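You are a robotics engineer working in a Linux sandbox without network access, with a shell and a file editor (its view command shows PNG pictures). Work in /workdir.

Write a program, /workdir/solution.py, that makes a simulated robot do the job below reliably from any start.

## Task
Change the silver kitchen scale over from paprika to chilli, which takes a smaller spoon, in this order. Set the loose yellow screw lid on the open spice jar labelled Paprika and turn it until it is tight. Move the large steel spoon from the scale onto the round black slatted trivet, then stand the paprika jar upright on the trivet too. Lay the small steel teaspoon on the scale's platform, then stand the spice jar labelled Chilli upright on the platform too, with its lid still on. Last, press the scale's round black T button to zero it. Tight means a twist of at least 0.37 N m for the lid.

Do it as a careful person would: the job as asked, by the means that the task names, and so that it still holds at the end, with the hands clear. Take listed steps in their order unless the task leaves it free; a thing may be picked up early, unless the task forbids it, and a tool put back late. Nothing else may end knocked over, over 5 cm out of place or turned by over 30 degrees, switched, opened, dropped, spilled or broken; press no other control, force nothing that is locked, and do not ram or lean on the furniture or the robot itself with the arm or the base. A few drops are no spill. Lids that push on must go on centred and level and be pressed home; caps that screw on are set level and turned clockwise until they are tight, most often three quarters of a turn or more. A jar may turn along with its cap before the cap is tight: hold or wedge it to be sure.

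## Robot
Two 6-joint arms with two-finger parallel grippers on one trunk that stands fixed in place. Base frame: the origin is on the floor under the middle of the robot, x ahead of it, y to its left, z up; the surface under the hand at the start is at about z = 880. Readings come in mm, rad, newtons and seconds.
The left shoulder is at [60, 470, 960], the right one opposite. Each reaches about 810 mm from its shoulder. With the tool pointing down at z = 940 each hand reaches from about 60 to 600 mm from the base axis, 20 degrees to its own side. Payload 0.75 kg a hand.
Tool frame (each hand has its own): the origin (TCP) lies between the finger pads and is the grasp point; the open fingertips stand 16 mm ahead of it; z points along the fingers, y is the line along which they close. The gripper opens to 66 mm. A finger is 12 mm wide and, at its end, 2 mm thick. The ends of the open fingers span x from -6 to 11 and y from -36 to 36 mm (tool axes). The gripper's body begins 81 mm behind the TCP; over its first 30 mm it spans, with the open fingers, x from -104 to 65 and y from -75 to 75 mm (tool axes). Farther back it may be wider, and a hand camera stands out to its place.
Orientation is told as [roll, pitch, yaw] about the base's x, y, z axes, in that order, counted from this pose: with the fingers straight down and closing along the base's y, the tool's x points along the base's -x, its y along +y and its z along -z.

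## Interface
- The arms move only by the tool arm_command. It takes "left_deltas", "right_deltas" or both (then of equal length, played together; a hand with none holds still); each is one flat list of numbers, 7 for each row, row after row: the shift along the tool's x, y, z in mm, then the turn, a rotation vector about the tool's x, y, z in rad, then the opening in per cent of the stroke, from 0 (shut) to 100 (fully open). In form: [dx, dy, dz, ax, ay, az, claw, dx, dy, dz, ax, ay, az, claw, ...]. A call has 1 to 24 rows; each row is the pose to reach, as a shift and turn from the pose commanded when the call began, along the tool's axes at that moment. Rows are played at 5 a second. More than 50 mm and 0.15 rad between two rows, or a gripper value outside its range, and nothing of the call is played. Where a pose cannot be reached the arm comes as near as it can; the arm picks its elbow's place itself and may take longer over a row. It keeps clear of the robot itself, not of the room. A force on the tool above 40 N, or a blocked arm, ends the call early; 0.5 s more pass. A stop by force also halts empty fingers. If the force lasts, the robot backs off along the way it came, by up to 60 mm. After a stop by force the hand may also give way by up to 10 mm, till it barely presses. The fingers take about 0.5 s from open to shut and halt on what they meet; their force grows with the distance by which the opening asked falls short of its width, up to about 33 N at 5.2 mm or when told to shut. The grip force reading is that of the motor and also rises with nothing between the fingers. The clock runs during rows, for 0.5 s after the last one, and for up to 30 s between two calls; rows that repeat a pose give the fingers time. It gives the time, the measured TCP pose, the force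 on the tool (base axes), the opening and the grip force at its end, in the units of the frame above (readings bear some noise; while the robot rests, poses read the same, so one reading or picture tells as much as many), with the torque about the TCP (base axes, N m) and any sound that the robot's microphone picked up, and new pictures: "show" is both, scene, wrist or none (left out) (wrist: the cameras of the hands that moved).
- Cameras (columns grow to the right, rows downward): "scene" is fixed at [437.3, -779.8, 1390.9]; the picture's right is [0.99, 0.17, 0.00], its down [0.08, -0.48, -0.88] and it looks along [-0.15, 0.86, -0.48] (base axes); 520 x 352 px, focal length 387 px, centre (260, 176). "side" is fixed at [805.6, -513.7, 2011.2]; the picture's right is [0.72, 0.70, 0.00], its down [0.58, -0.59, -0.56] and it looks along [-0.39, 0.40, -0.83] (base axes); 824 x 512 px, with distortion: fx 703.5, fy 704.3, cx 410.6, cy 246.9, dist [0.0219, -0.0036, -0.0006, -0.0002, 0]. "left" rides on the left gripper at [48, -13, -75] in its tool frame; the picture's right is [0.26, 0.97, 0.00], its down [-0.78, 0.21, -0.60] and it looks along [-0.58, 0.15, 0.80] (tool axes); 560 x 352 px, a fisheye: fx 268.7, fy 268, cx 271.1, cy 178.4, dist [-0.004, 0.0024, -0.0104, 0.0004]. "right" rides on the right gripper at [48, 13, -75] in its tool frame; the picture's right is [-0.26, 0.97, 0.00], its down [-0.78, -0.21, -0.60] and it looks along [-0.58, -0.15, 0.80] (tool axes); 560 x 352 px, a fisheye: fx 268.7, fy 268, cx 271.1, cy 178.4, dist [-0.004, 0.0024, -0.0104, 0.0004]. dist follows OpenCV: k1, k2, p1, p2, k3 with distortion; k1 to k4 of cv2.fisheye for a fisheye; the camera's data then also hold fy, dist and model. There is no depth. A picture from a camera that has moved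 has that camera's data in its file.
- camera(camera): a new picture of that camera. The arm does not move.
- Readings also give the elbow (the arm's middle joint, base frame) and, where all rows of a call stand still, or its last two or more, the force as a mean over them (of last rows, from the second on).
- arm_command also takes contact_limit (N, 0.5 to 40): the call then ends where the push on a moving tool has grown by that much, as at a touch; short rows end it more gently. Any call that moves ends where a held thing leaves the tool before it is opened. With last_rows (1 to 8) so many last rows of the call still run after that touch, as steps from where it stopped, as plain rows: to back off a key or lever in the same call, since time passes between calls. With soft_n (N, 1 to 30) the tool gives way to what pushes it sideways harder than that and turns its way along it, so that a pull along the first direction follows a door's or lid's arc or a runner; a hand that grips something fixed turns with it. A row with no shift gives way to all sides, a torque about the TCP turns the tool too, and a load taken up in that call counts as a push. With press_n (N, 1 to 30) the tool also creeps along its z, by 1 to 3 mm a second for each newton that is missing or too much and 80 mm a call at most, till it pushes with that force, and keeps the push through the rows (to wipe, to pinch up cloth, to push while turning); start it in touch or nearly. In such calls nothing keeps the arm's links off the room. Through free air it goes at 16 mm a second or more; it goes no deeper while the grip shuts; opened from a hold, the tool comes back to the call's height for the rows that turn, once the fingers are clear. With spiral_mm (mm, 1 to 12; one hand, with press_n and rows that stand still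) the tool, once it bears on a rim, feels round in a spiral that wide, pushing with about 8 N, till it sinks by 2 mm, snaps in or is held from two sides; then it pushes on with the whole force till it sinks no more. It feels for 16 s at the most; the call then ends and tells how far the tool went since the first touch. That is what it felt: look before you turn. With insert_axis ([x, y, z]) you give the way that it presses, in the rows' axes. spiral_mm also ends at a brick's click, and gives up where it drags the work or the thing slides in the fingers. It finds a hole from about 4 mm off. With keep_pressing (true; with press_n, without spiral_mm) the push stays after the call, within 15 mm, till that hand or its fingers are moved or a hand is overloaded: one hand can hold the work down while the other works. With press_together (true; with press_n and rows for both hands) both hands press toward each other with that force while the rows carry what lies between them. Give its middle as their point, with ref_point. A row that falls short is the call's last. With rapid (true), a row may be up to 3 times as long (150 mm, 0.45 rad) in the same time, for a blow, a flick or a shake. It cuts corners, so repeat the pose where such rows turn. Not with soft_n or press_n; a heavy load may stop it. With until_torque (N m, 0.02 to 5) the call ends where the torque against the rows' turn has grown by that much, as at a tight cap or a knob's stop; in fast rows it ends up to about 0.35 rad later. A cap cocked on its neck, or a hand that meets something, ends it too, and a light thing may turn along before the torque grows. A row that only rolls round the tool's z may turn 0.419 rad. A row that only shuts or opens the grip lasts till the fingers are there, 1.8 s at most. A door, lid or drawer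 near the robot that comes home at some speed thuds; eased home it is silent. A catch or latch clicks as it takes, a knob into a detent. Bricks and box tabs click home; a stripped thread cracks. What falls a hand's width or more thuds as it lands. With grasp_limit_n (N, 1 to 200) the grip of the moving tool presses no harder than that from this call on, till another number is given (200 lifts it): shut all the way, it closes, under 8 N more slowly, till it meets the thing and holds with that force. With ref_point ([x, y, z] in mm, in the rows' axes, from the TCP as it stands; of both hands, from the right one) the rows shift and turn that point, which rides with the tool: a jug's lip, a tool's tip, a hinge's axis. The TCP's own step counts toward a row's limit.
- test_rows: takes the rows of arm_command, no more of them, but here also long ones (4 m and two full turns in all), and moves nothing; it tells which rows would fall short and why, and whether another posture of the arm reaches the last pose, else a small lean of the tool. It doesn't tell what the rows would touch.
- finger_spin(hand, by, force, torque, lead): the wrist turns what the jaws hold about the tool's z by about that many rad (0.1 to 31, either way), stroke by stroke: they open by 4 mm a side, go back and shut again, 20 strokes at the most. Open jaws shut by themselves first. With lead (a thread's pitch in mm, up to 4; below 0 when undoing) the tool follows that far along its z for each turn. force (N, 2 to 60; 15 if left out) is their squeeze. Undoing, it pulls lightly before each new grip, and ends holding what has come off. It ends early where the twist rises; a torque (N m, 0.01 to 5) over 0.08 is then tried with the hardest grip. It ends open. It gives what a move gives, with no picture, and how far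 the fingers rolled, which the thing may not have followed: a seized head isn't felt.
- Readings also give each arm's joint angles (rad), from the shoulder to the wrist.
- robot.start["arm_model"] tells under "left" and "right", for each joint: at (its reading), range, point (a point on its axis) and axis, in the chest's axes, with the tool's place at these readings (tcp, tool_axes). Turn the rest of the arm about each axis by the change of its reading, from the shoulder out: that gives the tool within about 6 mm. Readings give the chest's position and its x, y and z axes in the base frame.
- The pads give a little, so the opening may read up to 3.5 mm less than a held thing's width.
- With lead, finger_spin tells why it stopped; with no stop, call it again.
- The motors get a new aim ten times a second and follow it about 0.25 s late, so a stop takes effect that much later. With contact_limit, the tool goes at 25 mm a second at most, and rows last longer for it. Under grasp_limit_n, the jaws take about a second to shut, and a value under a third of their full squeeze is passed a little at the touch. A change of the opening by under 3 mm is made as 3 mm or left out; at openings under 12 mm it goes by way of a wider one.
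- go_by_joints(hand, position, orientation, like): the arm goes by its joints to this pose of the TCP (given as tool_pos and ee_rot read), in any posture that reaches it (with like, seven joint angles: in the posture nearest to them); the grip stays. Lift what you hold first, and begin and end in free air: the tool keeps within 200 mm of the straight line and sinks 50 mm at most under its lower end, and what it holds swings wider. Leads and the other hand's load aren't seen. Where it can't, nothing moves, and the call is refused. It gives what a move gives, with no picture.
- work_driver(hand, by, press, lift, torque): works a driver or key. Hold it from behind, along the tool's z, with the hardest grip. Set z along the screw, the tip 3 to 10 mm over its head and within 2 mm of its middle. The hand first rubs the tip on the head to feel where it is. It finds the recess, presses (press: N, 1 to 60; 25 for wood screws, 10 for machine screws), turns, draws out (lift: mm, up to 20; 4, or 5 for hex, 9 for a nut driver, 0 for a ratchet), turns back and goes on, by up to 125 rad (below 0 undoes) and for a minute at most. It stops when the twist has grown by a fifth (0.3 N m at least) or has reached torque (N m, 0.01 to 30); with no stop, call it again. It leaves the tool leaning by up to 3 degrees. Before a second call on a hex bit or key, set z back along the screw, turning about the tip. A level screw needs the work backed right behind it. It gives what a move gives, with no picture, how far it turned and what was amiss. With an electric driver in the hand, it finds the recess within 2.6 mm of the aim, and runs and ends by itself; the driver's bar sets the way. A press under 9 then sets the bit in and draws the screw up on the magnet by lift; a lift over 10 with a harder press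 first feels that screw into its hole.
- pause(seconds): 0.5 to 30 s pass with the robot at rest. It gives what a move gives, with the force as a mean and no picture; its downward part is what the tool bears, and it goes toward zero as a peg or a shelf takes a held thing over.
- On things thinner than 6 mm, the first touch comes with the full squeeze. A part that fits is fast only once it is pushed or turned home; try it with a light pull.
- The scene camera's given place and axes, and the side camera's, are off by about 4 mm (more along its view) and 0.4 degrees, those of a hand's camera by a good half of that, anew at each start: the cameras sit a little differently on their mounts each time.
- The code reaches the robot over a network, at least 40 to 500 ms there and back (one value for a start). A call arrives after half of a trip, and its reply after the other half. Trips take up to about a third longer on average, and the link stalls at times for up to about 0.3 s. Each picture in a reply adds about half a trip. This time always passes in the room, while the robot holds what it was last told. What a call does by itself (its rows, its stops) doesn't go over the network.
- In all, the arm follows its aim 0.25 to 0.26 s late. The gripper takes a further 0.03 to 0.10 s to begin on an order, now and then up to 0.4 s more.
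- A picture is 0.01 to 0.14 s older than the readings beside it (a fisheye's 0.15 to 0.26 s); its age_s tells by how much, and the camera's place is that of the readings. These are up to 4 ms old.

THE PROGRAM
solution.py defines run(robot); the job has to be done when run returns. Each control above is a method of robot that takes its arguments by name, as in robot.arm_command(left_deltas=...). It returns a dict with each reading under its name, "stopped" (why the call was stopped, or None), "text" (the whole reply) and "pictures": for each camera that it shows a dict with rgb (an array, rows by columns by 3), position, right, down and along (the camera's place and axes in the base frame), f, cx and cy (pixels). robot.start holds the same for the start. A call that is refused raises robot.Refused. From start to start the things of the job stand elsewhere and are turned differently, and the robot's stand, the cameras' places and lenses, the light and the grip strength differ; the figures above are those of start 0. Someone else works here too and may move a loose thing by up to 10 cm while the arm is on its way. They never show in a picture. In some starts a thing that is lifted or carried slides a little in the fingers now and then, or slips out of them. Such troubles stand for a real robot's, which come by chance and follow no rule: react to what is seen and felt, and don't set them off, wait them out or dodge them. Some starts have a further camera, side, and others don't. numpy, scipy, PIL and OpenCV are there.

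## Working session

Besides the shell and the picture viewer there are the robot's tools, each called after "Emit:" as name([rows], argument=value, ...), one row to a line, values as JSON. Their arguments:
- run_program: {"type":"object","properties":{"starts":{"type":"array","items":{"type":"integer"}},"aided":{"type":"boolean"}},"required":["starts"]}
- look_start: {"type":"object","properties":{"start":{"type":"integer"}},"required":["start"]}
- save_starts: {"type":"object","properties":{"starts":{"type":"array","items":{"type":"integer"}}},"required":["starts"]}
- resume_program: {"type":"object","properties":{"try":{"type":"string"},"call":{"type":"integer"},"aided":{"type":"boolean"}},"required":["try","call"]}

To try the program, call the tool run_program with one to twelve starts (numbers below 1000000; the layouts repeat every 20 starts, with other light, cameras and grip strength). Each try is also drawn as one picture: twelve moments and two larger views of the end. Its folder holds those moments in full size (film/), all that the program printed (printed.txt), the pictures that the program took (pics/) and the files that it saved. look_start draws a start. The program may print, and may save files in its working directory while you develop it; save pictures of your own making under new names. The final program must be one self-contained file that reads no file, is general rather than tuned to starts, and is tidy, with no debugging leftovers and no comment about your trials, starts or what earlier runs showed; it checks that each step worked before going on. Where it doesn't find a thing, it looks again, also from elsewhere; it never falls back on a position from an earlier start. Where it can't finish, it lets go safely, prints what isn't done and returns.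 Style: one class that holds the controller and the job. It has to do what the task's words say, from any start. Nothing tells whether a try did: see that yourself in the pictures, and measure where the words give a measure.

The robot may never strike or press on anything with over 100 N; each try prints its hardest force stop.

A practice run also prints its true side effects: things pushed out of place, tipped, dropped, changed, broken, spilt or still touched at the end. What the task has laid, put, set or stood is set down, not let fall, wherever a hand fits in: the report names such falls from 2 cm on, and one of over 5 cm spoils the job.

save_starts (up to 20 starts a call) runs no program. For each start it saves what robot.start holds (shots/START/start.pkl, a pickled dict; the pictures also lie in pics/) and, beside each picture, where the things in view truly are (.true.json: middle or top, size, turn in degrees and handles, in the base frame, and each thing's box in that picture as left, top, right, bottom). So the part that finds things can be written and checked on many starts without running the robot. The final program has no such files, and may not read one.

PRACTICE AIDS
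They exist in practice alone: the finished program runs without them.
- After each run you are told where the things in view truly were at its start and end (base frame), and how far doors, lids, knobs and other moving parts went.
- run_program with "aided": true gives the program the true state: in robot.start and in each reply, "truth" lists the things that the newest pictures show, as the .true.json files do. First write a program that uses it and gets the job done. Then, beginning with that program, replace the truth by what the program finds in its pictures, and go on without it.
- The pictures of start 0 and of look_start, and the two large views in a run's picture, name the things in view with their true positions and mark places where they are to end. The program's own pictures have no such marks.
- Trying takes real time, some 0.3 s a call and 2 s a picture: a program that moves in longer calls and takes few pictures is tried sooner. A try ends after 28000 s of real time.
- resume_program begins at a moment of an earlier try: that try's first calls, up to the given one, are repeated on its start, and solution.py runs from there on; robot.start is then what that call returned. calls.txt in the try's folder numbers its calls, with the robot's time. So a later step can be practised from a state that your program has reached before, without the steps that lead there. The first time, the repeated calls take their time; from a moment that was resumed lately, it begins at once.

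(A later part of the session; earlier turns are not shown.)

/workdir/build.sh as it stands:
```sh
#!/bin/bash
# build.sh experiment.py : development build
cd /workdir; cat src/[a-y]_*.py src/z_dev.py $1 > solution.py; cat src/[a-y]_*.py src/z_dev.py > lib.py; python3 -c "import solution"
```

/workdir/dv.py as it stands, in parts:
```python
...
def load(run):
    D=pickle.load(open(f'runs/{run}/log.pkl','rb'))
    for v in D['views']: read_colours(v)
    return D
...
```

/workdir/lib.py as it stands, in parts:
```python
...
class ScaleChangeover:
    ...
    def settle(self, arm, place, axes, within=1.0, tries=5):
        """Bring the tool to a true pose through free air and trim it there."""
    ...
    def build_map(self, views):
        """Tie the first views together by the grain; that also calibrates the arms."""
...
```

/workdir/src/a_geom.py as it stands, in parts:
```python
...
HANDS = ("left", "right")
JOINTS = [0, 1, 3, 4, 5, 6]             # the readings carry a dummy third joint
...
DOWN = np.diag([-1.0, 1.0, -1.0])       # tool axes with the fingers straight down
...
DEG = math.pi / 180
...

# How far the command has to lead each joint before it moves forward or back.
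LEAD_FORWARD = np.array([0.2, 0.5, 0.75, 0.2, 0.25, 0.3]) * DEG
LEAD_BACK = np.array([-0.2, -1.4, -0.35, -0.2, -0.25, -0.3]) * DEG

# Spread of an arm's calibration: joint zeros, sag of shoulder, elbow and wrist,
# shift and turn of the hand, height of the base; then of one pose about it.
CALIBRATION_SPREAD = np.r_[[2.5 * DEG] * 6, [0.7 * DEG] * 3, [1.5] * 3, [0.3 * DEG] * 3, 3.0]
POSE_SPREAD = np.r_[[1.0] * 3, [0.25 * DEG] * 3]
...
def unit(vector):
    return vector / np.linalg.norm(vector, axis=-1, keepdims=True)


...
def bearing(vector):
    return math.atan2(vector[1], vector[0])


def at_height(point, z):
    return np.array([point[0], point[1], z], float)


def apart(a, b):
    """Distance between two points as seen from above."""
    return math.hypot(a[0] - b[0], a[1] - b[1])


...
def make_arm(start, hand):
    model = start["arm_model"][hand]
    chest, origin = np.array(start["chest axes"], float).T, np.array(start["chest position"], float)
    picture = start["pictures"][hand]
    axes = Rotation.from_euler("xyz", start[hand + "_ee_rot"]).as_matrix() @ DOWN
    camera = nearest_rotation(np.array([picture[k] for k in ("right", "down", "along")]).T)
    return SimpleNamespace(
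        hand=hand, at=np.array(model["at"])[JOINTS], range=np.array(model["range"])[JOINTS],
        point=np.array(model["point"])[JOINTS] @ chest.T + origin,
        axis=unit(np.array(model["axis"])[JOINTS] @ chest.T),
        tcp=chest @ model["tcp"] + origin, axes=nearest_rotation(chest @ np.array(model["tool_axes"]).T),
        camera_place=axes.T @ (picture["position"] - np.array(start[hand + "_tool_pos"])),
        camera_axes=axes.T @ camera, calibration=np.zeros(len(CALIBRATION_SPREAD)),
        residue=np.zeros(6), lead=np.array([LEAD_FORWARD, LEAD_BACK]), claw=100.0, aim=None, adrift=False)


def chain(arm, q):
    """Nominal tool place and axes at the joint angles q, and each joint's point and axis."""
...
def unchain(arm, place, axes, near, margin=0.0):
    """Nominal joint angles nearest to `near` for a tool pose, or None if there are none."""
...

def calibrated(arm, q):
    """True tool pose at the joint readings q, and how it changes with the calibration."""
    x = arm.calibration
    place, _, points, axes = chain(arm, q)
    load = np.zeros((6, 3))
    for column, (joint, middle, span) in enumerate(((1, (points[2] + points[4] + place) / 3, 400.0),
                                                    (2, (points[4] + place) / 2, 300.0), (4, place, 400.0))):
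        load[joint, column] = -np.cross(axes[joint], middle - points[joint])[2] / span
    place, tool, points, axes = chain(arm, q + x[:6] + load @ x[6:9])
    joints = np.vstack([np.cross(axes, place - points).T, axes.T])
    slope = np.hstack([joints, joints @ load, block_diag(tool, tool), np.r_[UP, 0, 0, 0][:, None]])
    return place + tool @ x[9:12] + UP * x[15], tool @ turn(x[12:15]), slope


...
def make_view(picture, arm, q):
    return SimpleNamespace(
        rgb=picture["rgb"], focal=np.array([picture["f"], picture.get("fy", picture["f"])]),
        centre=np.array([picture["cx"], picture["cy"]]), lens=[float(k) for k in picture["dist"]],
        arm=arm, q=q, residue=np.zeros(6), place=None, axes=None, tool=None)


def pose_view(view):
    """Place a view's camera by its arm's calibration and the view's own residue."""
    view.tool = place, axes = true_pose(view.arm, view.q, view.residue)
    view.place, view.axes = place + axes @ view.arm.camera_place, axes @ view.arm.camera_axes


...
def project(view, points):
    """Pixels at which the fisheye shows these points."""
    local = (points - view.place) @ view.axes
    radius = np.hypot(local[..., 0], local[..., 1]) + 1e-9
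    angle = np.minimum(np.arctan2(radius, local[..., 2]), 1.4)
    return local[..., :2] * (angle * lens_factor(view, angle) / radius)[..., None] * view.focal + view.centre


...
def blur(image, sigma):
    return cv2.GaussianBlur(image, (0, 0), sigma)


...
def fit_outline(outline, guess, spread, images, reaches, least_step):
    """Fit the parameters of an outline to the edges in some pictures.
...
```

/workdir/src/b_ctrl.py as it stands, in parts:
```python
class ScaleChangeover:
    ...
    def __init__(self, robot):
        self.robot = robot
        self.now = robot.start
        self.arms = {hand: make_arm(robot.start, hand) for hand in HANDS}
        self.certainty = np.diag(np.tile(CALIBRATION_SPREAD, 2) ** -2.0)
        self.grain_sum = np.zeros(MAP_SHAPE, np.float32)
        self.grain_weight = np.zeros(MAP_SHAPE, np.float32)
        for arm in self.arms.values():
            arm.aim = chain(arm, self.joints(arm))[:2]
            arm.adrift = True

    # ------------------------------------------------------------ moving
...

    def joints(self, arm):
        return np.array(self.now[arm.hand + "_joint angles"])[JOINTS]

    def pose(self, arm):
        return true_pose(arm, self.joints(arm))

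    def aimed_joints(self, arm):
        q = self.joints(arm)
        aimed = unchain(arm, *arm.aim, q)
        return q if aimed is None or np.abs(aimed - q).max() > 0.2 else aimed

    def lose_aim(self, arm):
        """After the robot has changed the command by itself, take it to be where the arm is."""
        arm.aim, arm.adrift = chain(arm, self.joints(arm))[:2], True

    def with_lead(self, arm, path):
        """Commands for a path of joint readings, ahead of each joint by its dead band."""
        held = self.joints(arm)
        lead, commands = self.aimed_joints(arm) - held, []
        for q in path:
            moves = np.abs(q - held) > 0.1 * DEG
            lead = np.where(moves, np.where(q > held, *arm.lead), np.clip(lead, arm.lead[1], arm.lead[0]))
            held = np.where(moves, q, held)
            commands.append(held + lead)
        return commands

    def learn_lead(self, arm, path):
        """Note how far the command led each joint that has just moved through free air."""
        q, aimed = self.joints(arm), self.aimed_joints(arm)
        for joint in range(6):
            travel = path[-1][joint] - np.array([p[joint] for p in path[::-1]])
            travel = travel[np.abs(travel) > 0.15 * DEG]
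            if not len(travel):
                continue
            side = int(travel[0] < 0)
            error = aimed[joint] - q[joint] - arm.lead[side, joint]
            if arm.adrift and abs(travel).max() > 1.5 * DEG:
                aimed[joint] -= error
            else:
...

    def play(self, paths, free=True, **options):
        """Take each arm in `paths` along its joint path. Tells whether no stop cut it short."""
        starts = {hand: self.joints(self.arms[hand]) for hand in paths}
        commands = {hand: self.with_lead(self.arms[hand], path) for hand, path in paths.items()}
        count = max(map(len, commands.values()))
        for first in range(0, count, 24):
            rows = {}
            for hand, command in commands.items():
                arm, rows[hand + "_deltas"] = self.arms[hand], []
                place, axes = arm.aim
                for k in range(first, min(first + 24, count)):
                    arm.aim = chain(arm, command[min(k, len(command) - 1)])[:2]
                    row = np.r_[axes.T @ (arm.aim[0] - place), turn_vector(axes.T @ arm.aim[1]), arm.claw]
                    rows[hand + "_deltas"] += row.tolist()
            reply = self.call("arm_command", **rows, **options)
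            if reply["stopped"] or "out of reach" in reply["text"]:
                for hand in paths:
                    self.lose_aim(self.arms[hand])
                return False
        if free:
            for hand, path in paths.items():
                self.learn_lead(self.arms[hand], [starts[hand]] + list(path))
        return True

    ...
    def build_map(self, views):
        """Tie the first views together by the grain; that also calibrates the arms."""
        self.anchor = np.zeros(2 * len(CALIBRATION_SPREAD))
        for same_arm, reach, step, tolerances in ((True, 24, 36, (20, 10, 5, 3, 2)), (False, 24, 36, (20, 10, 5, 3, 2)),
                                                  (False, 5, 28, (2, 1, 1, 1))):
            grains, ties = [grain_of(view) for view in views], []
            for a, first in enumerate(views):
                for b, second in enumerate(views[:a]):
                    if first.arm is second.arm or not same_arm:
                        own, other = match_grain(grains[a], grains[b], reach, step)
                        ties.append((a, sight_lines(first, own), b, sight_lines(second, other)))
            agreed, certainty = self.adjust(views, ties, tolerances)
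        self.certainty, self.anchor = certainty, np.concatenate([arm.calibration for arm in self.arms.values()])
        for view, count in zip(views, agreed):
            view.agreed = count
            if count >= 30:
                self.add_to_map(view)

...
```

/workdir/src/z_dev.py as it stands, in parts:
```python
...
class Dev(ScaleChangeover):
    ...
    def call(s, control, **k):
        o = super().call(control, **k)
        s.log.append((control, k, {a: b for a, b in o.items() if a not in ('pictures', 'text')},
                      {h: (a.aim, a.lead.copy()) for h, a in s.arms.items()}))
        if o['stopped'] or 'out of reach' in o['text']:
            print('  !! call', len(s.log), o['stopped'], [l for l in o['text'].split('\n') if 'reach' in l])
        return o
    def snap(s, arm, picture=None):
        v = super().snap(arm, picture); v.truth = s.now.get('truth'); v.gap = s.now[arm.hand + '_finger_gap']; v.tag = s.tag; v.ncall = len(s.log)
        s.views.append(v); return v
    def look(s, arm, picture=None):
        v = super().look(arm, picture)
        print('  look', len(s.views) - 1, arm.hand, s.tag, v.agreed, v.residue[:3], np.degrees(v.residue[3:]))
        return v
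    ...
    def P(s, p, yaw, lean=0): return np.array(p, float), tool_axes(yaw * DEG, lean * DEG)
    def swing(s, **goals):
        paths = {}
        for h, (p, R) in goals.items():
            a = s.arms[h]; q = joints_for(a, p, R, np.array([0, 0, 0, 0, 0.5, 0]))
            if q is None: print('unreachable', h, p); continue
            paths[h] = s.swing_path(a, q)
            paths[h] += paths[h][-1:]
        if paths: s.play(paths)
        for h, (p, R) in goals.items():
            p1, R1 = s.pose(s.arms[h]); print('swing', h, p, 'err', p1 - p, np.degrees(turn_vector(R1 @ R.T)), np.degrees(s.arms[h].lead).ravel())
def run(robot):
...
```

```bash
cd /workdir && python3 - <<'E'
import re
s=open('src/a_geom.py').read()
s=s.replace('''# How far the command has to lead each joint before it moves forward or back.
LEAD_FORWARD = np.array([0.2, 0.5, 0.75, 0.2, 0.25, 0.3]) * DEG
LEAD_BACK = np.array([-0.2, -1.4, -0.35, -0.2, -0.25, -0.3]) * DEG

''','')
s=s.replace("[1.5] * 3, [0.3 * DEG] * 3, 3.0]","[0.7] * 3, [0.3 * DEG] * 3, 3.0]")
s=s.replace("residue=np.zeros(6), lead=np.array([LEAD_FORWARD, LEAD_BACK]), claw=100.0, aim=None, adrift=False)","residue=np.zeros(6), claw=100.0, aim=None, adrift=True)")
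s=s.replace('''def calibrated(arm, q):''','''def dead_band(arm, q):
    """Middle and half width of the band in which the command may lead each joint without moving it."""
    place, _, points, _ = chain(arm, q)
    lever = apart((points[2] + points[4] + place) / 3, points[1])
    return (np.array([0, 0.275 - 0.00315 * lever, 0.2, 0, 0, 0]) * DEG,
            np.array([0.1, 0.625 + 0.00085 * lever, 0.42, 0.1, 0.2, 0.22]) * DEG)


def calibrated(arm, q):''')
s+='''

def fit_mount(views):
    """The hand camera's place on the tool, from the open fingers' edges in its pictures."""
    probe = SimpleNamespace(**vars(views[0]))
    probe.axes, along = probe.arm.camera_axes, np.linspace(0.15, 0.85, 14)[:, None]

    def outline(place):
        probe.place, pixels, outside = place, [], []
        for side in (1, -1):
            corners = project(probe, FINGER_CORNERS * [1, side, 1])
            for first, second in zip(corners, corners[1:]):
                normal = unit(second - first)[::-1] * [1, -1]
                pixels.append(first + along * (second - first))
                outside.append(pixels[-1] + normal * np.sign(normal @ (first - corners.mean(0))))
        return [(np.vstack(pixels), np.vstack(outside))]

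    image = np.median([np.sqrt(blur(view.rgb[..., 0].astype(np.float32), 0.5)) for view in views], axis=0)
    return fit_outline(outline, probe.arm.camera_place, [2.5] * 3, [-image], (14, 10, 6, 3, 2, 2), 0.5)
'''
s=s.replace('''# Spread of an arm''','''# The visible edges of an open finger, in tool axes.
FINGER_CORNERS = np.array([[12.3, 42.0, -4.3], [8.0, 33.0, 16.0], [-2.0, 33.0, 16.0], [-12.3, 35.8, -14.3]])

# Spread of an arm''')
open('src/a_geom.py','w').write(s)

s=open('src/b_ctrl.py').read()
a=s.index('    def joints(self, arm):');b=s.index('    def pose(self, arm):')
s=s[:a]+'''    def joints(self, arm):
        """Joint readings, refined by the tool's reading, which is finer."""
        q = np.array(self.now[arm.hand + "_joint angles"])[JOINTS]
        axes = Rotation.from_euler("xyz", self.now[arm.hand + "_ee_rot"]).as_matrix() @ DOWN
        fine = unchain(arm, np.array(self.now[arm.hand + "_tool_pos"]), axes, q, margin=-0.003)
        return q if fine is None or np.abs(fine - q).max() > 0.01 else fine

'''+s[b:]
a=s.index('    def with_lead(self');b=s.index('    def play(self')
s=s[:a]+'''    def with_lead(self, arm, path):
        """Commands for a path of joint readings, ahead of each joint by its dead band."""
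        held = self.joints(arm)
        middle, half = dead_band(arm, held)
        side, commands = np.clip((self.aimed_joints(arm) - held - middle) / half, -1, 1), []
        arm.ways = np.zeros(6)
        for q in path:
            middle, half = dead_band(arm, q)
            moves = np.abs(q - held) > [0.03 * DEG, 0.1 * DEG, 0.08 * DEG, 0.1 * DEG, 0.1 * DEG, 0.15 * DEG]
            side, arm.ways = (np.where(moves, np.sign(q - held), old) for old in (side, arm.ways))
            held = np.where(moves, q, held)
            commands.append(held + middle + side * half)
        return commands

    def mend_aim(self, arm):
        """After a move through free air, put what the dead band does not explain down to the command."""
        q, aimed = self.joints(arm), self.aimed_joints(arm)
        middle, half = dead_band(arm, q)
        lead = aimed - q - middle
        error = lead - np.where(arm.ways != 0, arm.ways * half, np.clip(lead, -half, half))
        arm.aim, arm.adrift = chain(arm, aimed - (1.0 if arm.adrift else 0.7) * error)[:2], False

'''+s[b:]
s=s.replace('''        starts = {hand: self.joints(self.arms[hand]) for hand in paths}
''','')
s=s.replace('''            for hand, path in paths.items():
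                self.learn_lead(self.arms[hand], [starts[hand]] + list(path))
''','''            for hand in paths:
                self.mend_aim(self.arms[hand])
''')
s=s.replace('''            arm.aim = chain(arm, self.joints(arm))[:2]
            arm.adrift = True
''','''            self.lose_aim(arm)
''')
s=s.replace('''        """Tie the first views together by the grain; that also calibrates the arms."""
''','''        """Tie the first views together by the grain; that also calibrates the arms."""
        for arm in self.arms.values():
            arm.camera_place, arm.mount_share = fit_mount([view for view in views if view.arm is arm])
        for view in views:
            pose_view(view)
''')
open('src/b_ctrl.py','w').write(s)
s=open('src/z_dev.py').read()
s=s.replace("(a.aim, a.lead.copy())","(a.aim,)").replace(", np.degrees(s.arms[h].lead).ravel())",")")
open('src/z_dev.py','w').write(s)
E
./build.sh e3.py; cat > t11.py <<'E'
from dv import *
ims=[]
for n in range(20):
    S=pickle.load(open(f'shots/{n}/start.pkl','rb'));r=[]
    for h in HANDS:
        a=make_arm(S,h);v=make_view(S['pictures'][h],a,np.zeros(6))
        x,f=fit_mount([v]);r.append(f'{a.camera_place} {x-a.camera_place} {f:.2f}')
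    print(n,*r)
D=load('004_start0')
for h in HANDS:
    V=[v for v in D['views'][:10] if v.arm.hand==h]
    print(fit_mount(V),[fit_mount([v]) for v in V])
E
python3 t11.py
```

```text
0 [ 47.8  -11.78 -74.25] [-4.07 -0.49  1.95] 1.00 [ 47.53  11.51 -74.98] [1.22 4.56 0.71] 0.95
1 [ 46.79 -13.23 -73.9 ] [-1.74  0.96  2.7 ] 0.99 [ 49.02  12.9  -74.72] [-1.76 -1.21 -0.62] 0.96
2 [ 47.77 -12.1  -74.12] [-1.86  0.46  0.78] 1.00 [ 47.35  11.24 -75.  ] [2.3  0.96 0.41] 1.00
3 [ 47.17 -11.55 -74.25] [ 2.37 -2.41 -3.26] 1.00 [ 47.37  11.4  -75.01] [-0.76  1.65 -0.8 ] 1.00
4 [ 48.14 -13.02 -74.04] [-3.92  0.07  0.33] 1.00 [ 47.35  13.59 -75.13] [-2.46 -1.33 -2.01] 0.98
5 [ 48.54 -12.93 -74.13] [-2.2  -2.08 -0.76] 1.00 [ 46.5   12.84 -75.2 ] [-2.44 -0.16  4.81] 1.00
6 [ 46.77 -12.58 -74.17] [ 2.15  1.6  -4.36] 1.00 [ 48.68  12.19 -75.16] [ 2.77  1.06 -4.83] 1.00
7 [ 48.44 -13.23 -73.93] [ 1.65  0.08 -2.41] 1.00 [ 46.75  13.79 -75.07] [-0.09  0.33 -1.78] 1.00
8 [ 48.72 -13.43 -74.03] [ 0.93  1.08 -1.46] 1.00 [ 46.6   13.94 -74.85] [-0.76 -0.05 -0.93] 0.99
9 [ 47.02 -12.32 -74.18] [ 1.79  2.98 -3.5 ] 1.00 [ 48.67  12.2  -75.01] [-0.64 -1.39 -2.97] 0.99
10 [ 48.82 -12.98 -73.95] [-4.58  1.71  4.64] 1.00 [ 46.2   13.09 -74.84] [ 1.26 -0.43 -3.57] 0.95
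11 [ 47.   -13.45 -74.08] [-0.26  0.48 -1.41] 0.99 [ 48.5   13.27 -75.21] [-3.09 -1.48  2.7 ] 0.92
12 [ 48.32 -12.03 -74.32] [-1.28 -0.23  0.28] 1.00 [ 46.5   12.89 -75.04] [ 1.82  0.16 -0.39] 0.99
13 [ 48.32 -12.68 -73.95] [-5.56 -0.02  3.49] 0.88 [ 46.85  12.86 -74.85] [-0.9  -0.55  1.59] 0.99
14 [ 48.32 -13.5  -74.02] [-2.76  1.31 -0.56] 1.00 [ 46.95  13.71 -74.87] [ 1.87  0.02 -3.39] 1.00
15 [ 48.44 -13.33 -74.03] [-2.08  1.42 -1.12] 1.00 [ 46.69  13.8  -74.75] [-0.92 -0.34 -0.57] 0.90
16 [ 46.92 -12.33 -74.19] [ 0.99  0.41 -4.1 ] 1.00 [ 48.7   11.87 -74.8 ] [ 1.91 -1.72 -5.65] 0.90
17 [ 48.72 -12.33 -73.97] [-4.75  2.09  0.58] 1.00 [ 46.2   13.09 -74.94] [-3.49 -2.51  1.72] 0.94
18 [ 48.   -12.   -74.31] [-2.02 -1.09 -3.85] 1.00 [ 47.27  11.46 -75.09] [-0.07 -0.51 -2.87] 0.99
19 [ 46.45 -12.62 -74.39] [-2.17  1.45  3.13] 0.89 [ 48.65  12.3  -74.81] [ 2.38  2.37 -3.94] 0.96
(array([ 43.7 , -12.26, -72.29]), 1.0) [(array([ 43.72, -12.28, -72.32]), 1.0), (array([ 43.75, -12.2 , -72.07]), 1.0), (array([ 43.72, -12.26, -72.13]), 1.0), (array([ 43.7 , -12.22, -72.19]), 1.0), (array([ 43.7 , -12.23, -72.29]), 0.9761904761904762)]
(array([ 48.81,  16.07, -74.17]), 0.9880952380952381) [(array([ 48.75,  16.07, -74.27]), 0.9523809523809523), (array([ 48.79,  16.06, -74.36]), 1.0), (array([ 48.78,  16.06, -74.23]), 0.8928571428571429), (array([ 48.78,  16.09, -74.22]), 0.8928571428571429), (array([ 48.78,  16.12, -74.29]), 0.9404761904761905)]
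```

```bash
cd /workdir && cat >> src/z_dev.py <<'E'
def survey(s):
    L,R=s.arms['left'],s.arms['right']
    V=[s.snap(a,s.robot.start['pictures'][a.hand]) for a in (L,R)]
    for l,r in ((((250,280,1120),0,-5),((250,-120,1090),10,0)),(((260,120,1090),-10,0),((250,-280,1120),0,-5)),(((340,330,1120),-70,10),((340,-330,1120),70,10)),(((430,230,1100),-150,0),((430,-230,1100),150,0))):
        s.swing(left=s.P(*l),right=s.P(*r))
        V+=[s.snap(a) for a in (L,R)]
    t=time.process_time();s.build_map(V);print('map',time.process_time()-t)
    for v in V: print(v.agreed,v.residue[:3],np.degrees(v.residue[3:]))
    for a in (L,R): print(a.camera_place,a.mount_share,np.degrees(a.calibration[:9]),a.calibration[9:12],np.degrees(a.calibration[12:15]),a.calibration[15])
    return V
E
cat > e4.py <<'E'
def experiment(s):
    L,R=s.arms['left'],s.arms['right']
    survey(s)
    T=s.robot.start['truth']
    get=lambda n:[np.array(t.get('centre',t.get('top'))) for t in T if t['name']==n]
    def goto(a,p,yaw,lean=0,tag=''):
        s.tag=tag;P=s.P(p,yaw,lean);s.swing(**{a.hand:P});n=len(s.log);s.settle(a,*P,tries=3);print('settled',len(s.log)-n,s.pose(a)[0]-P[0]);s.look(a)
    def natural(a,p): return math.degrees(bearing(p-a.point[1]))
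    jar=max(get('spice jar'),key=lambda c:c[2]);chilli=min(get('spice jar'),key=lambda c:c[2]);lid=min(get('lid'),key=lambda c:c[2])
    s.swing(left=s.P((330,330,1100),-60),right=s.P((300,-330,1100),30))
    goto(L,at_height(get('teaspoon')[0],1030),-30,0,'tea')
    goto(L,at_height(get('spoon')[0],1035),-110,0,'spoon')
    goto(L,at_height(jar,1040),natural(L,jar),0,'jar')
    goto(L,at_height(lid,1030),-20,0,'lid')
    goto(L,(300,330,1100),-30,0,'home')
    goto(R,at_height(get('trivet')[0],1030),20,0,'trivet')
    goto(R,at_height(chilli,1030),natural(R,chilli),25,'chilli')
E
./build.sh e4.py
```

```text
(no output)
```

Emit:
run_program(starts=[101,102,103,104,105,106,107,108,110,111,112,116], aided=true)

```text
start 101: the program ran to its end; ended at 54 s after 38 calls; force stops 0; side effects: none; picture: runs/005_start101/film.png
truly, at the start (base frame, mm): spice jar middle [365.0, 162.0, 948.0], turned -5.0 degrees; spoon middle [430.0, 250.0, 907.0], turned 0.0 degrees; trivet middle [324.0, -179.0, 889.0], turned 59.0 degrees; teaspoon middle [232.0, 216.0, 887.0], turned 63.0 degrees; kitchen scale pan top [438.0, 200.0, 898.0], turned -90.0 degrees; spice jar middle [376.0, 27.0, 930.0], turned -174.0 degrees; kitchen scale tare button middle [334.0, 145.0, 899.0], slid to -0.0 (shut 0.0, open 2.0); lid middle [376.0, 27.0, 974.0], turned -174.0 degrees; lid middle [280.0, 70.0, 889.0], turned -90.0 degrees; kitchen scale middle [420.0, 200.0, 889.0], turned -90.0 degrees; steel stone dish middle [555.0, 440.0, 895.0], turned -90.0 degrees; pitted cherry middle [664.0, 7.0, 916.0], turned 8.0 degrees; pitted cherry middle [670.0, -16.0, 916.0], turned 37.0 degrees; pitted cherry middle [665.0, 34.0, 916.0], turned 70.0 degrees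; pitted cherry middle [687.0, 30.0, 916.0], turned -64.0 degrees; pitted cherry middle [692.0, 2.0, 916.0], turned -40.0 degrees
truly, at the end (base frame, mm): spice jar middle [365.0, 162.0, 948.0], turned -5.0 degrees; spoon middle [430.0, 250.0, 907.0], turned 0.0 degrees; trivet middle [324.0, -179.0, 889.0], turned 59.0 degrees; teaspoon middle [232.0, 216.0, 887.0], turned 63.0 degrees; kitchen scale pan top [438.0, 200.0, 898.0], turned -90.0 degrees; spice jar middle [376.0, 27.0, 930.0], turned -174.0 degrees; kitchen scale tare button middle [334.0, 145.0, 899.0], slid to -0.0 (shut 0.0, open 2.0); lid middle [376.0, 27.0, 974.0], turned -174.0 degrees; lid middle [280.0, 70.0, 889.0], turned -90.0 degrees; kitchen scale middle [420.0, 200.0, 889.0], turned -90.0 degrees; pitted cherry middle [664.0, 7.0, 916.0], turned 8.0 degrees; pitted cherry middle [665.0, 34.0, 916.0], turned 70.0 degrees; pitted cherry middle [670.0, -16.0, 916.0], turned 37.0 degrees; pitted cherry middle [682.0, 56.0, 916.0], turned -13.0 degrees; pitted cherry middle [687.0, 30.0, 916.0], turned -64.0 degrees; pitted cherry middle [692.0, 2.0, 916.0], turned -40.0 degrees
truly, parts that move: kitchen scale tare button slides from 0 (shut) to 2 (open) mm: -0 at the start, -0 to -0 on the way, -0 at the end
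eft [ 260.  120. 1090.] err [ 2.42  3.22 -0.2 ] [ 0.28 -0.05  0.37]
swing right [ 250. -280. 1120.] err [-2.7  -3.41  0.9 ] [0.68 0.22 0.51]
swing left [ 340.  330. 1120.] err [-0.17 -3.25 -2.59] [-0.21  0.34 -0.43]
swing right [ 340. -330. 1120.] err [ 2.09  0.68 -2.  ] [0.18 0.24 0.07]
swing left [ 430.  230. 1100.] err [0.18 2.32 2.3 ] [-0.09  0.15  0.17]
swing right [ 430. -230. 1100.] err [-0.39  1.08 -0.1 ] [ 0.2  -0.12 -0.4 ]
map 3.8501893660000004
108 [-0.94  0.05 -0.25] [ 0.08  0.04 -0.  ]
176 [ 0.24 -0.02 -0.03] [-0.09 -0.03  0.04]
204 [ 0.22 -0.36  0.37] [-0.06  0.    0.  ]
182 [-0.08  0.02 -0.59] [-0.19  0.01 -0.03]
193 [ 0.61 -0.18  0.45] [-0.06 -0.02  0.01]
163 [-0.45  0.68 -0.25] [ 0.13  0.01 -0.02]
81 [-0.43  0.06 -0.52] [ 0.01 -0.1  -0.08]
77 [-0.32  0.21  0.02] [ 0.08 -0.08  0.01]
172 [ 0.55 -0.27  0.06] [0.06 0.14 0.06]
164 [ 0.59 -0.18  1.  ] [-0.15 -0.05 -0.02]
[ 45.5  -11.41 -72.78] 1.0 [ 0.12 -0.42  0.34 -0.73  1.56 -2.51  0.27  0.1   0.03] [ 0.35 -0.13 -0.08] [ 0.1  -0.15  0.04] 0.9379011141716505
[ 50.31  13.53 -77.07] 1.0 [ 1.51  0.53 -0.13 -2.67 -0.1  -0.69  0.12 -0.02  0.  ] [ 0.39  0.49 -0.06] [ 0.12  0.04 -0.01] 1.369273265462494
swing left [ 330.  330. 1100.] err [ 1.46  0.14 -0.46] [-0.03  0.12 -0.11]
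swing right [ 300. -330. 1100.] err [-1.01 -0.69  0.16] [ 0.1  -0.01 -0.07]
swing left [ 232.  216. 1030.] err [-1.11 -0.31 -0.92] [ 0.41 -0.44  0.02]
settled 1 [ 0.69 -0.14 -0.37]
  look 10 left tea 106 [ 0.14 -0.28 -0.17] [ 0.06 -0.02  0.  ]
swing left [ 430.  250. 1035.] err [-0.07  0.12  0.55] [-0.39  0.08  0.09]
settled 0 [-0.07  0.12  0.55]
  look 11 left spoon 70 [-0.11  0.17  0.3 ] [ 0.04 -0.01  0.07]
swing left [ 365.  162. 1040.] err [0.28 0.13 0.96] [ 0.27  0.02 -0.  ]
settled 2 [-0.22  0.14  0.54]
  look 12 left jar 98 [0.24 0.44 0.23] [-0.03 -0.    0.03]
swing left [ 280.   70. 1030.] err [4.92 2.19 1.17] [-0.15 -0.   -0.05]
settled 2 [-0.58 -0.39  0.09]
  look 13 left lid 113 [ 0.5  -0.26  0.6 ] [ 0.   -0.03 -0.05]
swing left [ 300.  330. 1100.] err [-0.61  0.22 -2.9 ] [-0.49 -0.13 -0.47]
settled 2 [0.3  0.42 0.47]
  look 14 left home 156 [-0.99 -0.3  -0.43] [ 0.06 -0.05  0.02]
swing right [ 324. -179. 1030.] err [ 1.72 -2.57 -2.07] [ 0.03  0.04 -0.01]
settled 1 [-0.19  0.05 -0.28]
  look 15 right trivet 106 [ 0.16 -0.29  0.04] [-0.    0.07 -0.08]
swing right [ 376.   27. 1030.] err [0.43 0.95 3.5 ] [-0.23 -0.12 -0.03]
settled 3 [-0.24 -0.57 -1.99]
  look 16 right chilli 39 [ 0.09 -0.54 -0.09] [-0.06 -0.07 -0.03]

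start 102: the program ran to its end; ended at 56 s after 43 calls; force stops 0; side effects: none; picture: runs/005_start102/film.png
truly, at the start (base frame, mm): spice jar middle [390.0, 174.0, 948.0], turned -134.0 degrees; spoon middle [489.0, 210.0, 907.0], turned 107.0 degrees; trivet middle [335.0, -283.0, 889.0], turned -103.0 degrees; teaspoon middle [233.0, 329.0, 887.0], turned -82.0 degrees; kitchen scale pan top [438.0, 200.0, 898.0], turned -90.0 degrees; spice jar middle [304.0, -130.0, 930.0], turned -100.0 degrees; kitchen scale tare button middle [334.0, 145.0, 899.0], slid to -0.0 (shut 0.0, open 2.0); lid middle [304.0, -130.0, 974.0], turned -100.0 degrees; lid middle [280.0, 70.0, 889.0], turned -90.0 degrees; kitchen scale middle [420.0, 200.0, 889.0], turned -90.0 degrees; steel stone dish middle [555.0, 440.0, 895.0], turned -90.0 degrees; pitted cherry middle [664.0, 7.0, 916.0], turned 8.0 degrees; pitted cherry middle [670.0, -16.0, 916.0], turned 37.0 degrees; pitted cherry middle [665.0, 34.0, 916.0], turned 70.0 degrees; pitted cherry middle [687.0, 30.0, 916.0], turned -64.0 degrees; pitted cherry middle [692.0, 2.0, 916.0], turned -40.0 degrees
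truly, at the end (base frame, mm): spice jar middle [390.0, 174.0, 948.0], turned -134.0 degrees; spoon middle [489.0, 210.0, 907.0], turned 107.0 degrees; trivet middle [335.0, -283.0, 889.0], turned -103.0 degrees; teaspoon middle [233.0, 329.0, 887.0], turned -82.0 degrees; kitchen scale pan top [438.0, 200.0, 898.0], turned -90.0 degrees; spice jar middle [304.0, -130.0, 930.0], turned -100.0 degrees; kitchen scale tare button middle [334.0, 145.0, 899.0], slid to -0.0 (shut 0.0, open 2.0); lid middle [304.0, -130.0, 974.0], turned -100.0 degrees; lid middle [280.0, 70.0, 889.0], turned -90.0 degrees; kitchen scale middle [420.0, 200.0, 889.0], turned -90.0 degrees; steel stone dish middle [555.0, 440.0, 895.0], turned -90.0 degrees; pitted cherry middle [670.0, -16.0, 916.0], turned 37.0 degrees; pitted cherry middle [664.0, 7.0, 916.0], turned 8.0 degrees; pitted cherry middle [665.0, 34.0, 916.0], turned 70.0 degrees; pitted cherry middle [692.0, 2.0, 916.0], turned -40.0 degrees; pitted cherry middle [687.0, 30.0, 916.0], turned -64.0 degrees
truly, parts that move: kitchen scale tare button slides from 0 (shut) to 2 (open) mm: -0 at the start, -0 to -0 on the way, -0 at the end
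 [ 260.  120. 1090.] err [ 1.1 -2.6  2.3] [ 0.21 -0.15  0.49]
swing right [ 250. -280. 1120.] err [-5.29 -0.7  -1.5 ] [0.29 0.1  0.09]
swing left [ 340.  330. 1120.] err [ 1.33  1.4  -1.9 ] [-0.38  0.46 -0.29]
swing right [ 340. -330. 1120.] err [ 1.38 -0.64 -1.29] [ 0.   0.6 -0. ]
swing left [ 430.  230. 1100.] err [0.82 1.27 1.  ] [0.15 0.09 0.17]
swing right [ 430. -230. 1100.] err [ 0.91 -0.86  0.1 ] [ 0.01  0.13 -0.11]
map 3.9752962019999996
213 [-0.31 -0.04  0.23] [ 0.01 -0.02 -0.08]
277 [-0.57 -0.32  0.03] [ 0.    0.01 -0.05]
190 [ 0.59 -0.28  0.12] [-0.04 -0.03 -0.11]
288 [ 0.05 -0.3   0.61] [-0.04 -0.05  0.03]
255 [0.04 0.42 0.06] [0.12 0.06 0.01]
198 [0.51 0.43 0.18] [-0.    0.   -0.03]
81 [ 0.17  0.12 -0.11] [-0.12 -0.02  0.04]
140 [-0.04  0.15 -0.35] [0.09 0.01 0.04]
190 [-0.5   0.13 -0.46] [-0.03 -0.1   0.11]
208 [ 0.07 -0.32 -0.58] [ 0.02 -0.03  0.01]
[ 47.34 -11.59 -72.43] 1.0 [-0.15 -0.49  0.52  2.16 -1.58 -5.23  0.04  0.05 -0.  ] [-0.26 -0.02  0.04] [-0.23  0.01  0.08] -1.4022477812274041
[ 45.41  11.89 -75.04] 0.9880952380952381 [-0.97  0.38 -0.26  0.74  1.96  0.2  -0.3  -0.02  0.02] [0.13 0.05 0.05] [ 0.03 -0.12  0.  ] -0.9849548863953655
swing left [ 330.  330. 1100.] err [ 1.49 -0.89 -1.71] [0.1  0.05 0.06]
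swing right [ 300. -330. 1100.] err [ 1.58  0.24 -0.07] [ 0.03 -0.23  0.17]
swing left [ 233.  329. 1030.] err [-0.2  -1.19 -0.61] [-0.15 -0.04  0.18]
settled 2 [-0.48 -0.31 -0.12]
  look 10 left tea 84 [ 0.1  -0.43  0.11] [ 0.06 -0.07 -0.01]
swing left [ 489.  210. 1035.] err [-0.09  2.23  4.01] [-0.21 -0.2   0.16]
settled 3 [ 0.28 -0.98  0.22]
  look 11 left spoon 72 [-0.35  0.32  0.1 ] [0.04 0.14 0.08]
swing left [ 390.  174. 1040.] err [ 0.52  0.44 -4.17] [ 0.44 -0.08  0.03]
settled 1 [ 0.22 -0.65  0.32]
  look 12 left jar 96 [-0.68  0.39  0.04] [ 0.02 -0.05  0.02]
swing left [ 280.   70. 1030.] err [-1.49 -1.41  1.93] [-0.06 -0.31 -0.1 ]
settled 3 [ 1.16  0.45 -0.37]
  look 13 left lid 140 [0.19 0.45 0.11] [ 0.1   0.04 -0.03]
swing left [ 300.  330. 1100.] err [ 0.02 -0.14 -3.67] [-0.13  0.54 -0.04]
settled 2 [-0.49  0.57 -0.59]
  look 14 left home 133 [-0.   -0.43 -0.33] [-0.   -0.03 -0.07]
swing right [ 335. -283. 1030.] err [-0.38  0.14 -1.64] [-0.   -0.01 -0.2 ]
settled 2 [-0.59  0.02 -0.43]
  look 15 right trivet 95 [-0.12  0.23  0.42] [ 0.06 -0.02  0.03]
swing right [ 304. -130. 1030.] err [0.26 1.53 0.21] [ 0.13 -0.29 -0.13]
settled 3 [-0.27 -1.32 -0.7 ]
  look 16 right chilli 127 [-0.4  -0.48  0.36] [ 0.02 -0.08  0.03]

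start 103: the program ran to its end; ended at 64 s after 43 calls; force stops 0; side effects: none; picture: runs/005_start103/film.png
truly, at the start (base frame, mm): spice jar middle [430.0, 143.0, 948.0], turned -59.0 degrees; spoon middle [408.0, 248.0, 907.0], turned 9.0 degrees; trivet middle [303.0, -264.0, 889.0], turned 106.0 degrees; teaspoon middle [241.0, 238.0, 887.0], turned 130.0 degrees; kitchen scale pan top [438.0, 200.0, 898.0], turned -90.0 degrees; spice jar middle [258.0, -35.0, 930.0], turned -79.0 degrees; kitchen scale tare button middle [334.0, 145.0, 899.0], slid to -0.0 (shut 0.0, open 2.0); lid middle [258.0, -35.0, 974.0], turned -79.0 degrees; lid middle [280.0, 70.0, 889.0], turned -90.0 degrees; kitchen scale middle [420.0, 200.0, 889.0], turned -90.0 degrees; steel stone dish middle [555.0, 440.0, 895.0], turned -90.0 degrees
truly, at the end (base frame, mm): spice jar middle [430.0, 143.0, 948.0], turned -59.0 degrees; spoon middle [408.0, 248.0, 907.0], turned 9.0 degrees; trivet middle [303.0, -264.0, 889.0], turned 106.0 degrees; teaspoon middle [241.0, 238.0, 887.0], turned 130.0 degrees; kitchen scale pan top [438.0, 200.0, 898.0], turned -90.0 degrees; spice jar middle [258.0, -35.0, 930.0], turned -79.0 degrees; kitchen scale tare button middle [334.0, 145.0, 899.0], slid to -0.0 (shut 0.0, open 2.0); lid middle [258.0, -35.0, 974.0], turned -79.0 degrees; lid middle [280.0, 70.0, 889.0], turned -90.0 degrees; kitchen scale middle [420.0, 200.0, 889.0], turned -90.0 degrees; steel stone dish middle [555.0, 440.0, 895.0], turned -90.0 degrees
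truly, parts that move: kitchen scale tare button slides from 0 (shut) to 2 (open) mm: -0 at the start, -0 to -0 on the way, -0 at the end
0.71  0.5   3.9 ] [ 0.06 -0.01  0.26]
swing right [ 250. -280. 1120.] err [ 0.52 -3.91 -0.1 ] [ 0.11 -0.02  0.1 ]
swing left [ 340.  330. 1120.] err [-1.31  2.02 -6.  ] [-0.27  0.5  -0.12]
swing right [ 340. -330. 1120.] err [-1.47  1.22 -0.4 ] [ 0.11  0.56 -0.11]
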